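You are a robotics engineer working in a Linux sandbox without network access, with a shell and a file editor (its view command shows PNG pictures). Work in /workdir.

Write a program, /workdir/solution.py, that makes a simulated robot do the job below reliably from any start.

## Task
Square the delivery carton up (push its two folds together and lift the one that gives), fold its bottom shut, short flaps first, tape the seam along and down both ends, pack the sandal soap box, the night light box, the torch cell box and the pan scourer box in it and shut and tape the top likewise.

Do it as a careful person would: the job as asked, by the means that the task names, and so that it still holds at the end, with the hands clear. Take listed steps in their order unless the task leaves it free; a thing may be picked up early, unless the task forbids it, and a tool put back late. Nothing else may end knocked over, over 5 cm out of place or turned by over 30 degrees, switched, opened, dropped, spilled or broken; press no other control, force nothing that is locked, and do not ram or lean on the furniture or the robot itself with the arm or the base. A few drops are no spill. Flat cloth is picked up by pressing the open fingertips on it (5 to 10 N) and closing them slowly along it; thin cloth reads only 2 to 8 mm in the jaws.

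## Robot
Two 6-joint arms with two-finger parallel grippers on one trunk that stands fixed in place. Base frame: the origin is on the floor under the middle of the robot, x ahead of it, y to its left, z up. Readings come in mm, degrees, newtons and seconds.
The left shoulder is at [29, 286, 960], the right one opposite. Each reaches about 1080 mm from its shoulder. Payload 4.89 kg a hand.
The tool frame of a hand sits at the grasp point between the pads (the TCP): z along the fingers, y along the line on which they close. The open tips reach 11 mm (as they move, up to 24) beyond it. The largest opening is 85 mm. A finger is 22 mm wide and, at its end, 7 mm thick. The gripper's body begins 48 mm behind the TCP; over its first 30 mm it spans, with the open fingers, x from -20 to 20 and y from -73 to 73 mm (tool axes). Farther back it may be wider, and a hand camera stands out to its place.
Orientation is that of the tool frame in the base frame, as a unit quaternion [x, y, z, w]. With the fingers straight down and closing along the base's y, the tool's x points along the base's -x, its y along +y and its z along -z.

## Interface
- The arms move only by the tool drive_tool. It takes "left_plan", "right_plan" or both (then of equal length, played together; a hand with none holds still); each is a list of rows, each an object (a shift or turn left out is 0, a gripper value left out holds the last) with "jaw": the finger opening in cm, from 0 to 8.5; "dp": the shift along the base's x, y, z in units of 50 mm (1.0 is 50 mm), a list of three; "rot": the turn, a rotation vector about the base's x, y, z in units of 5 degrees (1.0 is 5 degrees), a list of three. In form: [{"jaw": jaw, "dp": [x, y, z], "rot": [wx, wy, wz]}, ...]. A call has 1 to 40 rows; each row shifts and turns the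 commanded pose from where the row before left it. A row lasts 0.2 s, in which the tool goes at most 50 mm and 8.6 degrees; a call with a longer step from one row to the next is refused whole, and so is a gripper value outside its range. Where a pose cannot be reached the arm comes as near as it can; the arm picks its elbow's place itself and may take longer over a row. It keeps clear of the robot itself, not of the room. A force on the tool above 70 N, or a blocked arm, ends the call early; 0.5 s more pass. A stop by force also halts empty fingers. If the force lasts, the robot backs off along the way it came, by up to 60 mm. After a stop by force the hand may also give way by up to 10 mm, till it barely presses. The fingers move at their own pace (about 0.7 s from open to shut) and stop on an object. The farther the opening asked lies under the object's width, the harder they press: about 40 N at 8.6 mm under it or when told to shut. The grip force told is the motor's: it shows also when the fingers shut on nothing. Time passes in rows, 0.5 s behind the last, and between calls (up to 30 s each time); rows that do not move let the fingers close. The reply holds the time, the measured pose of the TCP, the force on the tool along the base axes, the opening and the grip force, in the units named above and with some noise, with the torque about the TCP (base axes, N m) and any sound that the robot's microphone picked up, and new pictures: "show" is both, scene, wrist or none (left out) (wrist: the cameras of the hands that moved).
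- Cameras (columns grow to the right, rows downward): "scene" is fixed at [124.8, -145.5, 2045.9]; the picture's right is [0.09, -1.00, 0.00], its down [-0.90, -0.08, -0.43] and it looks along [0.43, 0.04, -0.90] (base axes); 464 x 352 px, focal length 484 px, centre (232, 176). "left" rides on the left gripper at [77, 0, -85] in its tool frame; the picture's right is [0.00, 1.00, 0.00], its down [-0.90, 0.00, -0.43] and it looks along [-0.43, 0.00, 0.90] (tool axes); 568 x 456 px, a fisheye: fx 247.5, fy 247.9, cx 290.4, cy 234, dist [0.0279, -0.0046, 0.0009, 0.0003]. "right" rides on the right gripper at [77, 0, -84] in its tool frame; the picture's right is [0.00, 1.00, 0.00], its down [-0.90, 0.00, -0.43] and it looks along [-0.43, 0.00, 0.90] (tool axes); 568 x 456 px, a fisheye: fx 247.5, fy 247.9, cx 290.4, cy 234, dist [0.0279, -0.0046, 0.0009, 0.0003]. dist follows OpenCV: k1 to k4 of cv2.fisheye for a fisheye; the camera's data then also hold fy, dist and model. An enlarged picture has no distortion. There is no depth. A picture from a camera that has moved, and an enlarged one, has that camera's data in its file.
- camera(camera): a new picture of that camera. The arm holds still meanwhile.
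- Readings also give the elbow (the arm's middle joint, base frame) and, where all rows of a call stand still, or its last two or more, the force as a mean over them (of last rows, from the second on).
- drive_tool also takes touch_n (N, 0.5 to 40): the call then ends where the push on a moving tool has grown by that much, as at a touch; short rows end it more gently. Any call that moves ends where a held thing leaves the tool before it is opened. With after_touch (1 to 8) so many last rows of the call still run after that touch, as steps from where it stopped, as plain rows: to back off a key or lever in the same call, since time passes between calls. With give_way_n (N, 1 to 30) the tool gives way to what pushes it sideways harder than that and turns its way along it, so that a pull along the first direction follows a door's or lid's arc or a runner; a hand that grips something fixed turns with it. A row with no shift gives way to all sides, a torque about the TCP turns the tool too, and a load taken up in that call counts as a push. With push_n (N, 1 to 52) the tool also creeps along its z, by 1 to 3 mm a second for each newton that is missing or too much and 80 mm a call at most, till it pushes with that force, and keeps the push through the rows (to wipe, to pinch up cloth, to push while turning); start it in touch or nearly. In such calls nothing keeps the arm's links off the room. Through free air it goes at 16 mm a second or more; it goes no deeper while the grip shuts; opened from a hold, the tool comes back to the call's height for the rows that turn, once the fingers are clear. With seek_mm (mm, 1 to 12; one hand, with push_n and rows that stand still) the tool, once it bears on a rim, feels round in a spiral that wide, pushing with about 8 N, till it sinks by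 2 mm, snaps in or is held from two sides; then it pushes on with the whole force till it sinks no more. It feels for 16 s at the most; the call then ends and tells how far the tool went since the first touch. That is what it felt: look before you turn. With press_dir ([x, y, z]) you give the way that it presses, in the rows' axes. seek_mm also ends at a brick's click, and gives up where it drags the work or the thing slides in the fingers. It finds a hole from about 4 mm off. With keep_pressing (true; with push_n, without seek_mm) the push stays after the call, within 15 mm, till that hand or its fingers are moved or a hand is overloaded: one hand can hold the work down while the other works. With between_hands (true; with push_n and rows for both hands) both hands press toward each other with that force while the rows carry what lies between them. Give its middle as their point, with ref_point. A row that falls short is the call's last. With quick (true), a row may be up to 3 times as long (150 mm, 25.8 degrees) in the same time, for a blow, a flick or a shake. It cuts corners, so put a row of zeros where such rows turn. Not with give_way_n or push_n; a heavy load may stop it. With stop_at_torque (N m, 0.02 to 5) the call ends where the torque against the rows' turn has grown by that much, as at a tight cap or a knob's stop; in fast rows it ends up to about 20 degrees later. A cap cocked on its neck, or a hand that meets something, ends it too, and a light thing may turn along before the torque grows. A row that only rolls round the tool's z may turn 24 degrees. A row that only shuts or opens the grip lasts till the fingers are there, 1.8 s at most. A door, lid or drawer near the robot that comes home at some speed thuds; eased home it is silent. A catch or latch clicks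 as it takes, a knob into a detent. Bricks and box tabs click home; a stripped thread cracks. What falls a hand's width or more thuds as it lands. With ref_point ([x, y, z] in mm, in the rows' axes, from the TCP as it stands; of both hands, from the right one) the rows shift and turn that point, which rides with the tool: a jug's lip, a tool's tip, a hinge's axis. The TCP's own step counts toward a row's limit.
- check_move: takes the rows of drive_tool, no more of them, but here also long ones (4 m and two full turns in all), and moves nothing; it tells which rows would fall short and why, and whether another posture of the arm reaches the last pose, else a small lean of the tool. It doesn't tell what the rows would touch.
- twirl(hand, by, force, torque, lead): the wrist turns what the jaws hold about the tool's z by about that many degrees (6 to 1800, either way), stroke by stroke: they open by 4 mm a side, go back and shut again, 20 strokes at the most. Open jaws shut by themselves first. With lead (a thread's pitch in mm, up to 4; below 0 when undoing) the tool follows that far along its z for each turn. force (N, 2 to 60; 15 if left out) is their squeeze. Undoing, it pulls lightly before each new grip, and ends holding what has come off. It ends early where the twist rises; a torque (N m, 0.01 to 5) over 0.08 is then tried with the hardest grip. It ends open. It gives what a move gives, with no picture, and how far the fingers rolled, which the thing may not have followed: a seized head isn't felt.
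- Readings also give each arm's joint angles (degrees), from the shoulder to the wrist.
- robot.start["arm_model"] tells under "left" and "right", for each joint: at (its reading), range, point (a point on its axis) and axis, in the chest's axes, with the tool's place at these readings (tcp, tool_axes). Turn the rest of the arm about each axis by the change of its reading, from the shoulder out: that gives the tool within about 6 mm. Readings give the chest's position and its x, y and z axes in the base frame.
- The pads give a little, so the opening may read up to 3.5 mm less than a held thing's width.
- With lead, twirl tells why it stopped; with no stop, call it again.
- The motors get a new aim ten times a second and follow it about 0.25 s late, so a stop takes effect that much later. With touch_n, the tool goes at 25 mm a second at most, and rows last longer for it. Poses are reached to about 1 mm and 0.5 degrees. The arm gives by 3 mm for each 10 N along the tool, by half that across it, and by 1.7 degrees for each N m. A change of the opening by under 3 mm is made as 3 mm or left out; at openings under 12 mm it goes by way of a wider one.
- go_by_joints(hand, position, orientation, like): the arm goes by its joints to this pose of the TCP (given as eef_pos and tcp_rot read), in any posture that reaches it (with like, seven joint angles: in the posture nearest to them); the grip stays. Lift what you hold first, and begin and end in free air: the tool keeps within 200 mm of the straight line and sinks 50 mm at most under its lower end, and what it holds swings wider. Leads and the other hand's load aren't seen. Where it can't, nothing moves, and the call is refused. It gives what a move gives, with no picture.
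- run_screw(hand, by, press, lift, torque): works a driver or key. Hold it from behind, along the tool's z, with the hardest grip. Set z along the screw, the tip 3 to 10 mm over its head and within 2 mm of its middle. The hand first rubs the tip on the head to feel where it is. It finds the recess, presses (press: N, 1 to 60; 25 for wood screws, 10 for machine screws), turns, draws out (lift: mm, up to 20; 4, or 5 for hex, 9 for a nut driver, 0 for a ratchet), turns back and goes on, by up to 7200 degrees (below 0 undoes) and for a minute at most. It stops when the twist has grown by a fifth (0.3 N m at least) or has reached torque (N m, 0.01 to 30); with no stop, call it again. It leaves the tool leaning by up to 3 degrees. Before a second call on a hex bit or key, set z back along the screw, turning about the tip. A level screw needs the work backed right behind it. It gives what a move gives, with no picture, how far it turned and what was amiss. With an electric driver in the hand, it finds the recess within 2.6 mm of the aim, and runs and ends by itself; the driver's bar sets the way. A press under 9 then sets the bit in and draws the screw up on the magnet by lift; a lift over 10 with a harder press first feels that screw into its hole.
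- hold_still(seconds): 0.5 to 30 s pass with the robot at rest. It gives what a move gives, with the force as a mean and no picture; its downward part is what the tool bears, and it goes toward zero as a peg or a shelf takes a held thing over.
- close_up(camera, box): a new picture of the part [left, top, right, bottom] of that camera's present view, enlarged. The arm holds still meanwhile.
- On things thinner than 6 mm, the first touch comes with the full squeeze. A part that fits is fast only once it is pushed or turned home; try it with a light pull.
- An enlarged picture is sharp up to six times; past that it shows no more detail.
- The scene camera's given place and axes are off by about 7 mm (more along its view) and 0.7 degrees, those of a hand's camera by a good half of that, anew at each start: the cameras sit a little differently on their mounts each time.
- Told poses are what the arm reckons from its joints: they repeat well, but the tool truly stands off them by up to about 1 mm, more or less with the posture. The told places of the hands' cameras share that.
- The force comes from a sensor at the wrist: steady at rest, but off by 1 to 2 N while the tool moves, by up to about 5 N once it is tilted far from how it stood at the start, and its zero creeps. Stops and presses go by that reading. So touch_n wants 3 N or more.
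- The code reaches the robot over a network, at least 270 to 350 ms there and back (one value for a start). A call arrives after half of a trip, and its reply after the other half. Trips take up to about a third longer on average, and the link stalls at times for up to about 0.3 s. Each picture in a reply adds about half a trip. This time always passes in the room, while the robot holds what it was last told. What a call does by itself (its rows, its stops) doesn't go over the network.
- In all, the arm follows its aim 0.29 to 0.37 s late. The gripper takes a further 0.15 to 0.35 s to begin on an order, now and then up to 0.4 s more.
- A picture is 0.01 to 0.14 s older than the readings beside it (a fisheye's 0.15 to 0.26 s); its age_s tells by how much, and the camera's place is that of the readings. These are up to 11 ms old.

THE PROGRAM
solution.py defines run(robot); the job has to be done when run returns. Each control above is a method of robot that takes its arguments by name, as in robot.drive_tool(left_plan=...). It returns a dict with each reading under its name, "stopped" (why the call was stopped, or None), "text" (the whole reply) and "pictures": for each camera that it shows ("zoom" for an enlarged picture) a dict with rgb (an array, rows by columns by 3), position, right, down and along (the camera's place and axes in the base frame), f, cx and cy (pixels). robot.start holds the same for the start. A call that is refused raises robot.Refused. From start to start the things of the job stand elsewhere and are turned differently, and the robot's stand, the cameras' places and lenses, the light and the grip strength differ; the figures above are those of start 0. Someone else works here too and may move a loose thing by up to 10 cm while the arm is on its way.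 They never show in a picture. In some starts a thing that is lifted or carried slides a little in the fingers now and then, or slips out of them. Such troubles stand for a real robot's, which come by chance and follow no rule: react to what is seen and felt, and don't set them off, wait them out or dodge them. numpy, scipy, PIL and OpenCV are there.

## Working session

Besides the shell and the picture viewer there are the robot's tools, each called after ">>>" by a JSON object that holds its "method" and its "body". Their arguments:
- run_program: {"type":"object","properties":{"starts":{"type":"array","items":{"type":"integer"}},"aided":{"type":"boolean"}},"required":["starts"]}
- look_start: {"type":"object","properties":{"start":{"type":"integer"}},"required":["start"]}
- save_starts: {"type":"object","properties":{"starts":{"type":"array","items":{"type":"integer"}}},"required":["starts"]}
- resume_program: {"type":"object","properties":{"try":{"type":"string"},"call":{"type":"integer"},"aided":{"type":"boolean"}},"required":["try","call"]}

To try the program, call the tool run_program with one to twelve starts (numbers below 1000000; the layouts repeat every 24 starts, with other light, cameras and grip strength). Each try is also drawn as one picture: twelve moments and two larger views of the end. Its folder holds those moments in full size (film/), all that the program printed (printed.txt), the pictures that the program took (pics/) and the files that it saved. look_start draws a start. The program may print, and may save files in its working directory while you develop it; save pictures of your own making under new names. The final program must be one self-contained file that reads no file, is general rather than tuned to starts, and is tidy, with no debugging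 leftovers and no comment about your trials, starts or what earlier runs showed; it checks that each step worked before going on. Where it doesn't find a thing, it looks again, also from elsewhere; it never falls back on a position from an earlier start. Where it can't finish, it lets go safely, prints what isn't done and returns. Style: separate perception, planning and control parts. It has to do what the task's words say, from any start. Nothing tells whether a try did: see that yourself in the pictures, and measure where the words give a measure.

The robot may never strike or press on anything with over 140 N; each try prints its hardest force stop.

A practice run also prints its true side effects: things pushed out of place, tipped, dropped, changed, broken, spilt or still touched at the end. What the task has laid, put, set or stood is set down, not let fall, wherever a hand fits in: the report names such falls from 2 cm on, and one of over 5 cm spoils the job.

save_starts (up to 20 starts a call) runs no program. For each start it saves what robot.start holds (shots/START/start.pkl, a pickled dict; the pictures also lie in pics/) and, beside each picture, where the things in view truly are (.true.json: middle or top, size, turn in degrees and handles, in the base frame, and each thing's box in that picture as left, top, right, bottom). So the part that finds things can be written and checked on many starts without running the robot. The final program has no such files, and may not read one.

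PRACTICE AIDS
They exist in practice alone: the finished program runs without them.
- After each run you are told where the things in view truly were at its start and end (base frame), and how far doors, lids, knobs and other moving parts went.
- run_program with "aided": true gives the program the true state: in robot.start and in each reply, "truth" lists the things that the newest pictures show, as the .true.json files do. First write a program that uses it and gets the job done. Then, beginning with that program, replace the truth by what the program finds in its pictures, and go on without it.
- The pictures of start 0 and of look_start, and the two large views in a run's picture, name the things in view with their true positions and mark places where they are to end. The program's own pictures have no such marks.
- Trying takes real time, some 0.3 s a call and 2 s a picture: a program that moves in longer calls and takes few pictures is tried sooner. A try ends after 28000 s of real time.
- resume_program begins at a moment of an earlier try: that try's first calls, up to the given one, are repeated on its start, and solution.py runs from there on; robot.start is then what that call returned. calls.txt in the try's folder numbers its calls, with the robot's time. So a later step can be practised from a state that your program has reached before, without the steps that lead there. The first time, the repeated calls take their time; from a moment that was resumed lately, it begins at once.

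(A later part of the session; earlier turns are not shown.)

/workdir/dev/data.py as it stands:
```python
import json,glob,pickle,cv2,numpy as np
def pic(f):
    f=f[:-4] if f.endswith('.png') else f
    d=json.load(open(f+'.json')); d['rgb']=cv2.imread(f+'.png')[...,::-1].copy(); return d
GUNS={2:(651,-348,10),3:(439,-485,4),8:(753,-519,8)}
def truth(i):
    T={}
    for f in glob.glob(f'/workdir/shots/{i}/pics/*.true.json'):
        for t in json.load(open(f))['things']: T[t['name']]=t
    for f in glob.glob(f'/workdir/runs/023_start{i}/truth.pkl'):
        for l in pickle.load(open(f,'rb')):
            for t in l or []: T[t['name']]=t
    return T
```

```bash
cd /workdir && cat src/45_scene.py; cat dev/tail.py; cat dev/dry.py; cat dev/drops.py; cat dev/mk.sh dev/dryall.sh
```

```text
# ======================================================================================
# Perception: the things on the table
# ======================================================================================
GOOD_SHARE, FAIR_SHARE, POOR_SHARE = 0.75, 0.6, 0.4  # of a thing's outline that is met in the pictures
UNMOVED = 8.0  # a thing that seems to have moved less has not moved


class Thing:
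    """What is believed of a thing: its place, its form (such as flap angles) and its looks."""

    def __init__(self, name, parts=(), size=50, bulk=None, period=180):
        self.name, self.size, self.bulk, self.period = name, size, bulk, period
        self.place, self.views = None, []
        self.become(parts)

    def become(self, parts, form=(), play=(), others=()):
        """`parts` pairs materials with shapes (solids, or functions of the form).

        `play` is the form's spread; `others` are forms that the thing may have taken instead.
        """
        self.parts, self.form, self.play, self.others = parts, np.array(form, float), np.array(play, float), list(others)
        self.views = []

    def looks(self, form=None):
        form = self.form if form is None else form
        return [(material, shape(*form) if callable(shape) else shape) for material, shape in self.parts]

    def solids(self):
        return self.bulk or self.looks()[0][1]


class Box(Thing):
    """`goods` has its size as it lies."""

    def __init__(self, goods):
        super().__init__(goods.name, [(goods, goods_shape(goods))])
        self.goods, self.material = goods, goods
        length, width, height = goods.size
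        self.balls = np.array([(x * (length - width) / 2, 0, height / 2, 0.62 * width) for x in (-1, 0, 1)])

    def roll_over(self):
        length, width, height = self.goods.size
        self.goods = self.goods._replace(size=(length, height, width))
        self.become([(self.material, goods_shape(self.goods))])


class Gun(Thing):
    def __init__(self):
        super().__init__("tape gun", GUN_LOOKS, 200, GUN_BULK, 360)
        self.balls, self.upside_down = GUN_BALLS, False

    def roll_over(self):
        self.upside_down = not self.upside_down
        self.bulk, self.balls = [solid * [1, -1, 1] for solid in self.bulk], self.balls * [1, -1, 1, 1]
        self.become(UPTURNED_GUN_LOOKS if self.upside_down else GUN_LOOKS)


class Scene:
    """The table and the things on it."""

    def __init__(self):
        self.height = None
        self.carton = Thing("carton", [("card", tube_shape(FLAT))], 200)
        self.gun = Gun()
        self.tray = Thing("tray", [("tray", TRAY)], 200)
        self.leaflet = Thing("leaflet", bulk=LEAFLET)
        self.table = Thing("table", bulk=WALL_AND_SHELF)
        self.boxes = [Box(goods) for goods in GOODS]

    def things(self):
        things = (self.carton, self.gun, self.tray, self.leaflet, self.table, *self.boxes)
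        return [thing for thing in things if thing.place is not None]

    def pose(self, thing):
        return planar(thing.place, self.height)

    def way_to(self, thing, place):
        """A place as a pose in a thing's frame."""
        return np.linalg.inv(self.pose(thing)) @ planar(place, self.height)

    def room_on_table(self, points):
        pose = self.pose(self.table)
        return (TABLE_HALF - abs((points - pose[:3, 3]) @ pose[:3, :2])).min(-1)

    def _fit(self, thing, views, place, form, calibrate=False):
        parts = [(material, placed(shape, self.height)) for material, shape in thing.parts]
        return fit(views, parts, np.r_[place, form], np.r_[25, 25, 12, thing.play], calibrate=calibrate)

    def _search(self, thing, views, form, centre, reach, yaws, calibrate=False):
        """The best fit that begins from a search; each quarter of the yaws gets its own."""
        step = 12 if thing.parts[0][0] in ("card", "tray") else 8
        marks, results = silhouette(thing.looks(form), step), []
        for sector in np.array_split(yaws, max(1, len(yaws) // 7)):
            place, score = search(views, marks, self.height, centre, reach, sector, step)
            results.append((score, search(views, marks, self.height, place[:2], step, place[2] + np.arange(-9, 10, 3), step / 3)))
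        results.sort(key=lambda entry: -entry[1][1])
        fits = [self._fit(thing, views, place, form, calibrate) for _, (place, _) in results[:1 if calibrate else 3]]
        return max(fits, key=lambda result: result.share)

    def _locate(self, thing, views):
        """The best fit near where a thing was, and how far its rim would have moved."""
        result = self._fit(thing, views, thing.place, thing.form)
        for form in [thing.form] + thing.others:
            if result.share < GOOD_SHARE:
                elsewhere = self._search(thing, views, form, thing.place[:2], 132, thing.place[2] + np.arange(-48, 49, 12))
                result = elsewhere if elsewhere.share > result.share + 0.08 else result
        change = result.values[:3] - thing.place
        return result, np.linalg.norm(change[:2]) + thing.size / 130 * abs(change[2])

    def _adopt(self, thing, result, views):
        if result.share >= POOR_SHARE:
            thing.place, thing.form, thing.views = result.values[:3], result.values[3:], views
        return result.share >= POOR_SHARE

    def discover(self, thing, views, calibrate=False):
        """Look for a thing anywhere on the table, or a box anywhere about the tray."""
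        chart = plan_view(views, thing.parts[0][0], self.height + 15) * (self.room_on_table(MAP) > -20)
        if thing in self.boxes and self.tray.place is not None:
            chart *= ramp(np.linalg.norm(MAP[..., :2] - self.tray.place[:2], axis=-1), 350, 140) * (self.room_on_table(MAP) > 15)
        yaws = np.arange(0, thing.period, 12) + (0 if thing.place is None else thing.place[2] - thing.period / 2)
        return self._adopt(thing, self._search(thing, views, thing.form, densest(chart, thing.size), 40 + thing.size / 2, yaws, calibrate), [])

    def rediscover(self, thing, views):
        """Look all round the spot over which a thing has fallen; it may have rolled over."""
        results = []
        for _ in range(2):
            results.append(self._search(thing, views, thing.form, thing.place[:2], 240, np.arange(0, thing.period, 12)))
            thing.roll_over()
        as_it_was, rolled = results
        if rolled.share < max(as_it_was.share + 0.1, FAIR_SHARE):
            return as_it_was.share > FAIR_SHARE and self._adopt(thing, as_it_was, views)
        thing.roll_over()
        return self._adopt(thing, rolled, views)

    def over_carton(self, thing):
        return (abs(self.way_to(self.carton, thing.place)[:2, 3]) < [HALF_LENGTH, HALF_WIDTH + 15]).all()

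    def follow(self, thing, views):
        """Find a thing near where it was. Returns how far it has moved, or None if it is not seen."""
        result, shifted = self._locate(thing, views)
        return shifted if self._adopt(thing, result, views) else None

    def confirm(self, thing, views):
        """How far close views show a thing off where it was seen last, or None if they leave that in doubt."""
        result, shifted = self._locate(thing, views)
        if shifted > UNMOVED:
            in_full_view = thing in self.boxes and result.share >= GOOD_SHARE
            return shifted if in_full_view and self._adopt(thing, result, views) else None
        if result.share < POOR_SHARE:
            return None
        views = thing.views[:4] + views
        return shifted if self._adopt(thing, self._fit(thing, views, thing.place, thing.form), views) else None

    def glance(self, things, views):
        """Take note of those things that the views plainly show elsewhere. Returns whether there are any."""
        gone = [thing for thing in things if self._fit(thing, views, thing.place, thing.form).share < POOR_SHARE]
        found = [(thing, *self._locate(thing, views)) for thing in gone]
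        return any([self._adopt(thing, result, []) for thing, result, shifted in found
                    if shifted > 2 * UNMOVED and result.share > FAIR_SHARE and result.spread[:2].max() < 1.5])

    def survey(self, views):
        """Find the table and all things, and learn the cameras' errors from the flat carton. Returns what is missing."""
        learn_table_hue(views)
        self.height = table_height_by_sight(views)
        self.table.place = table_place(views, self.height)
        if not self.discover(self.carton, views, calibrate=True):
            return [self.carton]
        self._find_slots(views)
        result = fit(views, [("card", lambda values: placed(tube_shape(FLAT), values[3])(values[:3]))],
                     np.r_[self.carton.place, self.height], [25, 25, 12, 15], calibrate=True)
        self.carton.place, self.height = result.values[:3], result.values[3]
        self.table.place = table_place(views, self.height)
        missing = [thing for thing in (self.tray, self.gun, *self.boxes) if not self.discover(thing, views)]
        place, score = search(views, leaflet_marks, self.height, self.table.place[:2], 400, np.arange(-170, -9, 10), 16)
        if score < 0.4:
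            return missing + [self.leaflet]
        self.leaflet.place, _ = search(views, leaflet_marks, self.height, place[:2], 20, place[2] + np.arange(-8, 9, 2), 4)
        return missing

    def correct_height(self, height, views):
        """Fit the survey anew to the table's height as it was felt."""
        self.height = height
        for thing in (self.carton, self.tray, self.gun, *self.boxes):
            self._adopt(thing, self._fit(thing, views, thing.place, thing.form, calibrate=thing is self.carton), [])

    def _find_slots(self, views):
        """The flat carton's outline is the same when turned round; the slots between its upper flaps are not."""
        def darkness(place):
            slot, beside = (apply(planar(place, self.height), grid(xs, (-105, -90, -75, 75, 90, 105), [10]))
                            for xs in ((37, 40, 43), (26, 54)))
            return sum(lookup(view.light, view.project(beside)).mean() - lookup(view.light, view.project(slot)).mean()
                       for view in views)

        place = self.carton.place
        best = max((place, place + 180 * Z + 2 * FLAT_MIDDLE * heading(place[2])), key=darkness)
        self.carton.place = np.array([*best[:2], wrap(best[2])])


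def gun_in_hand(views, tool, grip):
    """The tool's pose in the frame of the gun that it holds, or None. `grip` is how it was seen last."""
    def regrip(values):
        return grip @ shift(values[:3]) @ turn(values[3:])

    parts = [("red", lambda values: [apply(tool @ np.linalg.inv(regrip(values)), solid) for solid in GUN_RED])]
    for slide, pivot in itertools.product((0, 15, -15), (0, -12, 12)):
        result = fit(views, parts, np.array([slide, 0, 0, 0, pivot, 0]), [6, 1, 6, 0.7, 4, 0.7], reaches=(14, 12, 8, 5, 3, 3))
        if result.share > POOR_SHARE:
            return regrip(result.values)
    return None


def untaped(views, frame, rim):
    """The stretches of the seam and the end walls on which no view shows a band unlike the card beside it."""
    end, top = HALF_LENGTH + CARD / 2, rim + CARD / 2
    stretches = {"the seam": (grid(np.arange(-100, 101, 20), [0], [top]), Z),
                 "the left end": (grid([-end], [0], top - np.array([10, 22, 34])), -X),
                 "the right end": (grid([end], [0], top - np.array([10, 22, 34])), X)}
    bare = []
    for name, (points, normal) in stretches.items():
        contrasts = []
        for view in views:
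            if unit(view.pose()[:3, 3] - apply(frame, points).mean(0)) @ frame[:3, :3] @ normal > 0.1:
                pixels = view.project(apply(frame, points[:, None] + Y * column([-10, 10, -42, 42])))
                colours = np.stack([lookup(np.ascontiguousarray(layer), pixels)
                                    for layer in (*np.moveaxis(view.hue, -1, 0), 0.3 * np.log(view.light + 0.02))], -1)
                contrasts.append(np.linalg.norm(colours[:, :2] - colours[:, 2:], axis=-1))
        if contrasts and (np.max(contrasts, axis=0).min(-1) < 0.06).mean() > 0.15:
            bare.append(name)
    return bare




# ---------------- DEV TAIL ----------------
import json, time, traceback, pickle
np.set_printoptions(precision=1, suppress=True, linewidth=220)
RESUME = None
STOP_AFTER = None
_print = print
_log = None
def log(*a):
    global _log
    if _log is None: _log = open('log.txt', 'w')
    _log.write(' '.join(str(x) for x in a) + '\n'); _log.flush()
def print(*a):
    log('PRINT', *a); _print(*[str(x)[:160] for x in a])
class Proxy:
    def __init__(s, r):
        s.r, s.start, s.Refused, s.n, s.t, s.truth = r, r.start, r.Refused, (RESUME or {}).get('call', 0), 0, {}
    def __getattr__(s, name):
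        def call(**kw):
            st = [f.name for f in traceback.extract_stack()[:-1]]
            where = [f for f in traceback.extract_stack()[:-1] if f.name not in ('move', '_drive', 'nudge', 'glide', 'picture', 'look', '<listcomp>', 'set_jaws', 'wait', 'roll', 'press_down')][-1]
            try: rep = getattr(s.r, name)(**kw)
            except s.Refused as e:
                log('  REFUSED', name, e); raise
            s.n += 1
            for t in rep.get('truth') or []: s.truth[t['name']] = t
            if name in ('camera', 'close_up'):
                log(f'  {s.n} cam {kw["camera"]}'); return rep
            s.t = rep['time_s']
            hands = [h for h in HANDS if f'{h}_plan' in kw] or HANDS
            n = len(kw.get('left_plan') or kw.get('right_plan') or [])
            heard = re.findall(r'heard:.*', rep['text'])
            log(f'  {s.n} t{s.t:.0f} {where.name}:{where.lineno} r{n}', *[f"{h[0].upper()}{np.array(rep[h + '_eef_pos'])} F{np.array(rep[h + '_ft_force'])} w{rep[h + '_width']:.0f}/{rep[h + '_finger_force']:.0f}" for h in hands], *heard, (rep['stopped'] or '')[:70], *re.findall(r'out of reach.*', rep['text']))
            if heard or rep['stopped']: open('texts.txt', 'a').write(f'--- {s.n} {[k for k in rep if not k.startswith(HANDS)]}\n{rep["text"]}\n')
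            return rep
        return call
TN = {'carton': 'delivery carton', 'tape gun': 'red tape gun', 'tray': 'picking tray', 'leaflet': 'carton leaflet'}
def _truth(name):
    t = ROBOT.truth.get(TN.get(name, name))
    if t is None: return ''
    return 'TRUE %s' % np.array([*(t['handles'][0] if name == 'tape gun' else t.get('centre', t.get('top'))), t['yaw']])
def _wrap(cls, name, after):
    old = getattr(cls, name)
    def new(self, *a, **k):
        r = old(self, *a, **k); after(self, r, *a); return r
    setattr(cls, name, new)
_wrap(Scene, '_locate', lambda s, r, th, v: log(f'    locate {th.name} {r[0].values} share {r[0].share:.2f} moved {r[1]:.1f} spread {r[0].spread}', _truth(th.name)))
_wrap(Scene, 'confirm', lambda s, r, th, v: log(f'    confirm {r} {th.place} {th.form}'))
_wrap(Scene, 'discover', lambda s, r, th, *a: log(f'    discover {th.name} {r} {th.place}', _truth(th.name)))
_wrap(Scene, 'correct_height', lambda s, r, *a: log(f'    height {s.height:.1f}', *[f'\n      {t.name} {t.place} {_truth(t.name)}' for t in s.things()]))
_wrap(Worker, 'find_place', lambda s, r, th, *a: log(f'    place for {th.name} {r}'))
_wrap(Roller, '_drive', lambda s, r, leg, *a: log(f'      roller at {leg[0][-1]} lean {leg[2][-1, 0]:.0f} want {leg[3][-1, 0]} felt {r[0]:.1f} offset {s.offset}'))
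_gih = gun_in_hand
def gun_in_hand(views, tool, grip):
    g = _gih(views, tool, grip)
    log('    in hand gun', None if g is None else difference(grip, g))
    t = ROBOT.truth.get('red tape gun')
    if t and g is not None: log('      handle seen', (tool @ np.linalg.inv(g) @ [0, 0, GUN_HEIGHT, 1])[:3], 'true', t['handles'][0])
    return g
_wrap(Scene, 'rediscover', lambda s, r, th, *a: log(f'    rediscover {th.name} {r} {th.place}', getattr(th, 'upside_down', None), getattr(th, 'goods', ''), _truth(th.name)))
_wrap(Scene, 'glance', lambda s, r, things, *a: r and log('    GLANCE', *[f'{t.name} {t.place} {_truth(t.name)}' for t in things]))
def _kind(c):
    sh = c.parts[0][1]
    return 'tube' if sh is tube_shape else 'standing' if callable(sh) else 'flat' if len(sh) == 8 else 'lying'
def _state(job):
    sc = job.scene; L = lambda v: None if v is None else np.asarray(v).tolist()
    return dict(call=ROBOT.n, height=sc.height, table=L(sc.table.place), kind=_kind(sc.carton),
                things=[[L(t.place), L(t.form), L(t.play)] for t in (sc.carton, sc.gun, sc.tray, sc.leaflet, *sc.boxes)],
                cams={k: [L(c.mount), L(c.table_hue)] for k, c in job.cameras.items()}, jaw=job.arms.jaw, aim={h: L(a) for h, a in job.arms.aim.items()},
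                reserved={k: L(v) for k, v in job.reserved.items()}, home=L(job.gun_home),
                attrs={k: v for k, v in vars(job).items() if isinstance(v, (int, float, str, bool))})
def _table(t):
    if len(t) == 3: return np.array(t)
    P, half = map(np.array, t)
    if half[0] > half[1]: P, half = P @ turn(-90 * Z), half[::-1]
    return place_of(P @ shift((min(half[0], 700 - half[0]) - 350) * X))
def _restore(job, S):
    sc = job.scene; sc.height = S['height']; sc.table.place = _table(S['table']); vars(job).update(S['attrs'])
    sc.carton.parts = [('card', {'tube': tube_shape, 'standing': functools.partial(standing_shape, job.rim), 'flat': tube_shape(FLAT), 'lying': lying_shape(1)}[S['kind']])]
    for t, (p, f, pl) in zip((sc.carton, sc.gun, sc.tray, sc.leaflet, *sc.boxes), S['things']):
        t.place, t.form, t.play = None if p is None else np.array(p), np.array(f), np.array(pl)
    for k, (m, h) in S['cams'].items(): job.cameras[k].mount, job.cameras[k].table_hue = np.array(m), np.array(h)
    job.gun_home = None if S.get('home') is None else np.array(S['home'])
    job.arms.jaw.update(S['jaw']); job.reserved = {k: np.array(v) for k, v in S['reserved'].items()}
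class Done(Exception): pass
_steps = Job.steps
def _dev_steps(job):
    states, out = {}, []
    if RESUME: _restore(job, RESUME)
    def wrapped(k, name, step):
        def go():
            states.setdefault(k, _state(job)); json.dump(states, open('state.json', 'w'))
            if STOP_AFTER is not None and k > STOP_AFTER: raise Done
            log(f'== {k} {name} (call {ROBOT.n}, t {ROBOT.t:.0f})')
            step()
        return go
    return [(n, wrapped(k, n, s)) for k, (n, s) in enumerate(_steps(job))][RESUME['step'] if RESUME else 0:]
Job.steps = _dev_steps
_run = run
def run(robot):
    global ROBOT
    ROBOT = Proxy(robot)
    try: _run(ROBOT)
    except Done: log('STOPPED')
    except Exception: log(traceback.format_exc()); _print('CRASH', traceback.format_exc()[-300:])
exec(open('/workdir/dev/lib.py').read())
class Mock:
    class Refused(Exception): pass
    def __init__(s,st):
        s.start=st; s.t=0; s.n=0; s.w={h:85. for h in HANDS}; s.job=None; s.worst={}
        s.c={h:Arms(s).measured(h) for h in HANDS}
    def reply(s,stop=None):
        d={'stopped':stop,'text':'','time_s':s.t,'pictures':{}}
        for h in HANDS:
            d[h+'_eef_pos']=s.c[h][:3,3]; d[h+'_tcp_rot']=Rotation.from_matrix(s.c[h][:3,:3]).as_quat(); d[h+'_ft_force']=[0,0,0]; d[h+'_width']=max(s.w[h],22 if s.w[h]==0 else 0); d[h+'_finger_force']=20
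        # clamp force
        gap=np.linalg.norm(s.c['left'][:3,3]-s.c['right'][:3,3])
        if s.w['left']==70 and gap<260: u=unit(s.c['right'][:3,3]-s.c['left'][:3,3]); d['right_ft_force']=17*u; d['left_ft_force']=-17*u
        return d
    def note(s,k,v):
        if v<s.worst.get(k,(1e9,))[0]: s.worst[k]=(round(float(v)),s.step)
    def drive_tool(s,left_plan=None,right_plan=None,touch_n=None,**kw):
        pl={h:v for h,v in(('left',left_plan),('right',right_plan)) if v}; s.n+=1; P={h:[] for h in HANDS}; stop=None
        assert len(set(map(len,pl.values())))==1 and max(map(len,pl.values()))<=40
        for i in range(len(next(iter(pl.values())))):
            for h,v in pl.items():
                r=v[i]; assert np.linalg.norm(r['dp'])<=1.001 and np.linalg.norm(r['rot'])<=1.72,r
                p=s.c[h][:3,3]+np.array(r['dp'])*50; s.c[h]=turn(np.array(r['rot'])*5)@s.c[h]; s.c[h][:3,3]=p; s.w[h]=r['jaw']*10
            for h in HANDS: P[h].append(s.c[h])
            s.t+=.2
            if touch_n and s.step.startswith('find') and min(s.c[h][2,3] for h in HANDS)<758.5: stop='changed by'; break
        s.t+=.9
        B={h:arm_body(h,np.array(P[h]),s.w[h]) for h in HANDS}
        s.note('room',min(b.room.min() for b in B.values()))
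        s.note('links',arms_gap(B['left'],B['right'],99).min())
        sc=s.job.scene
        if sc.table.place is not None:
            for th in (sc.leaflet,sc.tray,sc.table):
                O=Obstacles([apply(sc.pose(th),x) for x in th.solids()])
                if not s.step.startswith('pack') or th is not sc.tray: s.note(th.name,min(O.gap(b.centres,b.radii).min() for b in B.values()))
        return s.reply(stop)
    def hold_still(s,seconds): s.t+=seconds; return s.reply()
def dry(i,verbose=False):
    table,places=pickle.load(open(f'/workdir/tmp/layout{i}.pkl','rb'))
    m=Mock(pickle.load(open(f'/workdir/shots/{i}/start.pkl','rb'))); job=m.job=Job(m); sc=job.scene; m.pics=0
    def survey(v):
        sc.height=740; sc.table.place=_table(table)
        for x,p in zip([sc.carton,sc.gun,sc.tray,sc.leaflet]+sc.boxes,places): x.place=np.array(p,float)
        return []
    def look(c): m.pics+=len(c); return list(c)
    sc.survey=survey; sc.correct_height=lambda *a:None; sc.follow=lambda *a:0; sc.confirm=lambda *a:True; job.look=look
    job.arms.press_down=lambda h,f,u: job.arms.nudge(3,**{h:-2*Z})+0
    log=[]; choose=job.choose
    def ch(thing,options):
        plan,mg=job.space(thing).best(options,sc.pose(thing),job.arms.aim)
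        if mg<5 and f'{m.step[:9]}:{list(plan.phases)[2 if len(plan.phases)>2 else 1]}={mg:.0f}' not in log: log.append(f'{m.step[:9]}:{list(plan.phases)[2 if len(plan.phases)>2 else 1]}={mg:.0f}')
        return choose(thing,options)
    job.choose=ch; t0=time.time(); pl=[]
    carry=job.carry
    def cr(turns,*a):
        carry(turns,*a); pl.append(m.step[:4]+('~' if turns==0 else '')+str(sc.carton.place.round().astype(int).tolist()).replace(' ',''))
    job.carry=cr
    for name,step in job.steps():
        m.step=name; t1=time.time(); before=None if sc.carton.place is None else (sc.carton.place.copy(),sc.gun.place.copy())
        try: step()
        except Failed as e:
            print(i,'FAILED',name,e,pl,log,flush=True)
            if verbose: raise
            return job
        if before and abs(before[0]-sc.carton.place).max()>1 and name.startswith('squ'): pl.append(name[:4]+str(sc.carton.place.round().astype(int).tolist()).replace(' ',''))
        if before and abs(before[1]-sc.gun.place).max()>1 and name.startswith(('make','squ')): pl.append('GUN'+str((sc.gun.place-before[1]).round().astype(int).tolist()).replace(' ',''))
        if verbose: print(name,'%.0f %.0fs'%(m.t,time.time()-t1),flush=True)
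    print(i,f'ok t{m.t:.0f} calls{m.n} pics{m.pics} cpu{time.time()-t0:.0f}',*pl,{k:(v[0],v[1][:9]) for k,v in m.worst.items() if v[0]<5},*log,flush=True)
    return job
gun_in_hand=lambda v,t,g:g
Scene.glance=lambda *a:False
untaped=lambda *a:[]
_d=Roller._drive
Roller._drive=lambda s,leg,step:(leg[3][-1,0],_d(s,leg,step)[1])
if __name__=='__main__':
    dry(int(sys.argv[1]),len(sys.argv)==2)
# fault injection: open the jaws once with the gun, once with a box
DROP = {}
_drv = Arms._drive
def _drive(self, rows, touch):
    if not DROP:
        rnd = np.random.default_rng(int(abs(sum(self.robot.start['pictures']['scene']['position'])) * 1000))
        DROP.update(rnd=rnd, gun=int(rnd.integers(0, GUN_N)), box=int(rnd.integers(0, 9)))
    names = [f.name for f in traceback.extract_stack()]
    hand = next(iter(self.carrying), None)
    kind = 'box' if 'pack' in names else 'gun' if 'tape_seam' in names else None
    if hand in rows and kind and not touch and 'roll' not in names and 'set_jaws' not in names and 'fetch_gun' not in names:
        DROP[kind] -= 1
        if DROP[kind] == -1:
            r = int(DROP['rnd'].integers(1, len(rows[hand]) + 1)); jaw = self.jaw[hand]
            _drv(self, {h: p[:r] for h, p in rows.items()}, None)
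            log('    INJECTED DROP', kind, names[-6:], r, len(rows[hand]))
            for j in (self.width(hand) + 12, self.width(hand) + 12, jaw):
                self.reply = self.robot.drive_tool(**{f'{hand}_plan': [{'jaw': j / 10}] * 2})
            self.forget_aims()
            return f'stopped in row {r} ({hand} hand): the held thing left the tool'
    return _drv(self, rows, touch)
Arms._drive = _drive
GUN_N = 9
#!/bin/bash
# mk.sh [-r TRY STEP] [-s STOP_AFTER] [extra tails]
cd /workdir; : > tmp/cfg.py
while [ $# -gt 0 ]; do case $1 in
 -r) python3 - "$2" "$3" >> tmp/cfg.py <<'PY'
import json,sys
S=json.load(open(f'/workdir/runs/{sys.argv[1]}/state.json'))[sys.argv[2]]; S['step']=int(sys.argv[2]); print('RESUME =',repr(S)); sys.stderr.write(f"resume call {S['call']}\n")
PY
 shift 3;;
 -s) echo "STOP_AFTER = $2" >> tmp/cfg.py; shift 2;;
 *) cat $1 >> tmp/cfg.py; shift;;
esac; done
dev/build.sh dev/tail.py tmp/cfg.py
#!/bin/bash
cd /workdir; export OMP_NUM_THREADS=1
L="${@:-$(seq 0 23)}"; echo $L | tr ' ' '\n' | xargs -P2 -I{} python3 dev/dry.py {} -q 2>&1 | sort -n
```

```bash
cd /workdir && diff tmp/src_before_posture/20_robot.py src/20_robot.py; cat dev/plan.py | head -60; cat dev/lib.py
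```

```text
38c38
<     """Tool poses for joint angles, and the points [..., 8, 3] between which the links run."""
---
>     """Tool poses for joint angles, and the points [..., 9, 3] between which the links run."""
49c49
<               0.96 * elbow + 0.04 * SHOULDER + 180 * side]
---
>               0.96 * elbow + 0.04 * SHOULDER + 180 * side, SHOULDER + 175 * side]
54,55c54,55
< LINKS = [(0, 1, 62, 60, 6), (7, 7, 58, 58, 1), (2, 3, 52, 42, 8), (3, 4, 42, 42, 3), (5, 6, 42, 42, 3)]
< LINK_MIX = np.array([np.eye(8)[a] * (1 - t) + np.eye(8)[b] * t
---
> LINKS = [(8, 8, 58, 58, 1), (0, 1, 62, 60, 6), (7, 7, 58, 58, 1), (2, 3, 52, 42, 8), (3, 4, 52, 42, 3), (5, 6, 42, 42, 3)]
> LINK_MIX = np.array([np.eye(9)[a] * (1 - t) + np.eye(9)[b] * t
58c58
< LINK_BULGES = np.r_[np.zeros(7), np.linspace(10, 25, 7), 40, np.full(6, 14), 22]  # the links' housings are not round
---
> LINK_BULGES = np.r_[18, 12, np.zeros(6), np.linspace(10, 25, 7), 40, 4, 9, np.full(4, 14), 22]  # the links' housings are not round
94c94
<     x, y, z = np.moveaxis(body.centres[..., 10:, :], -1, 0)
---
>     x, y, z = np.moveaxis(body.centres[..., 11:, :], -1, 0)
97,98c97,99
<     trunk = (np.minimum(plate, column) - body.radii[10:]).min(-1)
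<     folded = ball_gaps(body, body, slice(0, 4), slice(15, None)).min((-1, -2)) - 22
---
>     mast = np.hypot(x + 80, y) - 85
>     trunk = (np.minimum.reduce([plate, column, mast]) - body.radii[11:]).min(-1)
>     folded = ball_gaps(body, body, slice(1, 5), slice(17, None)).min((-1, -2)) - 22
# plan.py N.. : top views of layouts
exec(open('/workdir/dev/lib.py').read())
def scene_of(i):
    table,places=pickle.load(open(f'/workdir/tmp/layout{i}.pkl','rb')); sc=Scene(); sc.height=740
    sc.table.place=_table(table)
    for x,p in zip([sc.carton,sc.gun,sc.tray,sc.leaflet]+sc.boxes,places): x.place=np.array(p,float)
    return sc
def top(sc,label='',k=.25):
    im=np.full((int(1350*k),int(1800*k),3),255,np.uint8); P=lambda p:np.c_[(800-p[:,1])*k,(1350-p[:,0])*k].astype(np.int32)
    T,h=sc.pose(sc.table),TABLE_HALF; cv2.polylines(im,[cv2.convexHull(P(apply(T,grid((-h[0],h[0]),(-h[1],h[1]),[0]))))],1,(150,150,150))
    for t in sc.things():
        for s in t.solids(): cv2.polylines(im,[cv2.convexHull(P(apply(sc.pose(t),s)))],1,(0,0,200) if t is sc.carton else (200,0,0))
    for y in(420,-420): cv2.circle(im,tuple(P(np.array([[60,y]]))[0].tolist()),8,(0,0,0))
    cv2.putText(im,str(label),(5,20),0,.6,(0,0,0)); return im
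if __name__=='__main__' and sys.argv[0].endswith('plan.py'): show([top(scene_of(int(i)),i) for i in sys.argv[1:]],3)
def why(space,man,frame):
    out={}
    def note(k,v):
        if v<out.get(k,(99,))[0]: out[k]=(round(float(v)),name)
    last={}
    for name,ph in man.phases.items():
        n=max(map(len,ph.values())); B={}
        for h in man.jaws:
            P=ph[h] if h in ph else last[h][None]; last[h]=P[-1]; P=P[np.minimum(np.arange(n),len(P)-1)]
            b=B[h]=arm_body(h,frame@P,man.jaws[h],man.loads.get(h)); r=b.radii+np.pad(LINK_BULGES,(0,len(b.radii)-len(LINK_BULGES)))
            note(h[0]+'room',b.room.min()); note(h[0]+'low',(b.centres[...,2]-r-740)[...,:FINGERS.start].min()); note(h[0]+'own',space.handled.gap(b.centres[...,ARM,:],r[ARM]).min())
            for t in space.scene.things():
                if t is not space.scene.carton: note(h[0]+':'+t.name[:7],Obstacles([apply(space.scene.pose(t),s) for s in t.solids()]).gap(b.centres,r).min())
        if len(B)==2: note('arms',arms_gap(*B.values(),man.slack).min())
    if man.swept is not None: note('swept',space.others.gap(apply(frame,man.swept))+10)
    return {k:v for k,v in out.items() if v[0]<15}
import sys,glob,time,pickle; sys.path.insert(0,'/workdir/dev')
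from data import pic,truth
exec(''.join(open(f).read() for f in sorted(glob.glob('/workdir/src/[0-9]*.py'))))
np.set_printoptions(precision=1,suppress=True,linewidth=220)
def draw(view,solids,im=None,col=(0,255,255)):
    if im is None: im=cv2.resize(view.data['rgb'][...,::-1].copy(),None,fx=2,fy=2,interpolation=cv2.INTER_CUBIC)
    w,_,_=outline(view,solids,5)
    for p in view.project(w@np.vstack(solids)): cv2.circle(im,tuple(int(x) for x in np.clip(p*2+.5,-99,9999).round()),1,col,-1)
    return im
def tplace(t): return np.array([*t['centre'][:2],t['yaw']])
def show(ims,cols=3,scale=1):
    while len(ims)%cols: ims.append(np.zeros_like(ims[0]))
    m=np.vstack([np.hstack(ims[i:i+cols]) for i in range(0,len(ims),cols)]); cv2.imwrite('/workdir/tmp/m.png',cv2.resize(m,None,fx=scale,fy=scale,interpolation=cv2.INTER_AREA))
def survey_views(i,run='023'):
    cams={h:Camera() for h in HANDS}
    V=[View(pic(f'/workdir/runs/{run}_start{i}/pics/00{k}_{h}'),cams[h]) for k in(1,2,3) for h in HANDS]
    learn_table_hue(V); return V,cams
def all_views(i):
    V,cams=survey_views(i); return V+[View(pic(f'/workdir/runs/023_start{i}/pics/001_scene'),Camera())]
TN={'carton':'delivery carton','tape gun':'red tape gun','tray':'picking tray','leaflet':'carton leaflet'}
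def true_place(T,thing):
    t=T.get(TN.get(thing.name,thing.name))
    if t is None: return None
    return np.array([*t['handles'][0][:2],t['yaw']]) if thing.name=='tape gun' else tplace(t)
def err(T,thing):
    p=true_place(T,thing)
    if p is None or thing.place is None: return '-' if thing.place is not None else 'MISSING'
    d=thing.place-p; d[2]=wrap(d[2],360 if thing.name=='carton' else thing.period); return '%.0f,%.0f,%.1f'%tuple(d)
_t=open('/workdir/dev/tail.py').read(); exec(_t[_t.index('def _table('):_t.index('class Done')])
```

```bash
cd /workdir; grep -n "carry:" runs/046_start37/log.txt | cut -c1-220 | head -12; echo; grep -c "carry:" runs/04[26]*/log.txt | tr '\n' ' '; echo; grep -H "carry:.*\(held\|STOP\|stop\|reach\|heard\)" runs/039*/log.txt runs/04[26]*/log.txt | sed 's/L\[.*w70\/[0-9]* //' | cut -c1-200 | awk '{k=$4" "$5; c[k]++; l[k]=$0} END {for (k in c) print c[k], l[k]}'
```

```text
86:  45 t162 carry:1939 r7 L[300.3 -68.7 820. ] F[-2.8 -2.9 -0.8] w70/0 R[ 365.2 -370.3  820.5] F[1.1 1.6 2.4] w70/0 
87:  46 t164 carry:1942 r5 L[304.9 -87.9 820.2] F[-3.3 -1.3 -0.4] w70/0 R[ 361.7 -352.7  819.7] F[1.1 1.9 2.2] w70/0 
88:  47 t167 carry:1943 r7 L[305.7 -91.1 819.9] F[-6.7 14.6 -1.1] w71/6 R[ 361.2 -349.9  820.4] F[  4.3 -14.6   1.5] w72/5 
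89:  48 t170 carry:1947 r40 L[306.4 -89.5 897.1] F[-3.4  2.6 -0.9] w70/2 R[ 362.9 -350.3  896.7] F[ 5.8 -2.3  1. ] w70/1 stopped in row 6 (right hand): the held thing left the tool; the comma
90:  49 t178 carry:1947 r38 L[335.8 -94.9 916.9] F[-1.2  0.5 -0.6] w71/0 R[ 333.6 -346.5  916.9] F[ 3.6 -0.6 -1.6] w70/0 
91:  50 t180 carry:1948 r7 L[335.5 -94.3 866.6] F[-2.1  0.4  1. ] w72/0 R[ 333.8 -345.8  867.7] F[ 1.3 -1.2  0. ] w70/1 
92:  51 t182 carry:1949 r6 L[334.6 -68.1 866.1] F[-0.9 -1.4 -1.8] w70/0 R[ 333.4 -372.5  867.6] F[2.1 1.8 0.2] w70/0 
93:  52 t184 carry:1950 r5 L[335.2 -37.4 976.6] F[-1.3 -1.6 -1.6] w70/0 R[ 333.6 -403.2  977.1] F[ 2.1  1.6 -0.4] w70/0 

runs/042_start28/log.txt:26 runs/042_start29/log.txt:26 runs/042_start30/log.txt:26 runs/042_start31/log.txt:26 runs/042_start34/log.txt:34 runs/042_start38/log.txt:26 runs/042_start39/log.txt:25 runs/042_start41/log.txt:26 runs/042_start42/log.txt:26 runs/042_start43/log.txt:17 runs/042_start45/log.txt:26 runs/042_start47/log.txt:34 runs/046_start24/log.txt:26 runs/046_start26/log.txt:26 runs/046_start27/log.txt:25 runs/046_start32/log.txt:9 runs/046_start33/log.txt:17 runs/046_start35/log.txt:17 runs/046_start36/log.txt:50 runs/046_start37/log.txt:8 runs/046_start40/log.txt:25 runs/046_start43/log.txt:42 runs/046_start44/log.txt:42 runs/046_start46/log.txt:57 
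34 runs/039_start46/log.txt:  318 t1027 carry:1795 r6 stopped in row 4 (left hand): the held thing left the tool; the commanded pose is now the 
36 runs/042_start47/log.txt:  165 t548 carry:1869 r6 stopped in row 4 (left hand): the held thing left the tool; the comman
39 runs/046_start46/log.txt:  288 t951 carry:1949 r6 R[ 832.3 -199.6  798. ] F[-0.9 -1.6 -2.3] w71/0 stopped in row 4 (right hand): the held thing left the tool; the comma
2 runs/042_start42/log.txt:  37 t140 carry:1867 r40 stopped in row 7 (left hand): the held thing left the tool; the comman
1 runs/046_start37/log.txt:  48 t170 carry:1947 r40 stopped in row 6 (right hand): the held thing left the tool; the comma
2 runs/039_start40/log.txt:  63 t201 carry:1793 r40 L[713.2 -94.2 917.3] F[-1.5  3.9 -1.6] w62/0 R[ 780.3 -350.6  919.3] F[ 1.1 -7.1 -1.5] w69/0 stopped in row 37 (left hand): the held thing left the to
```

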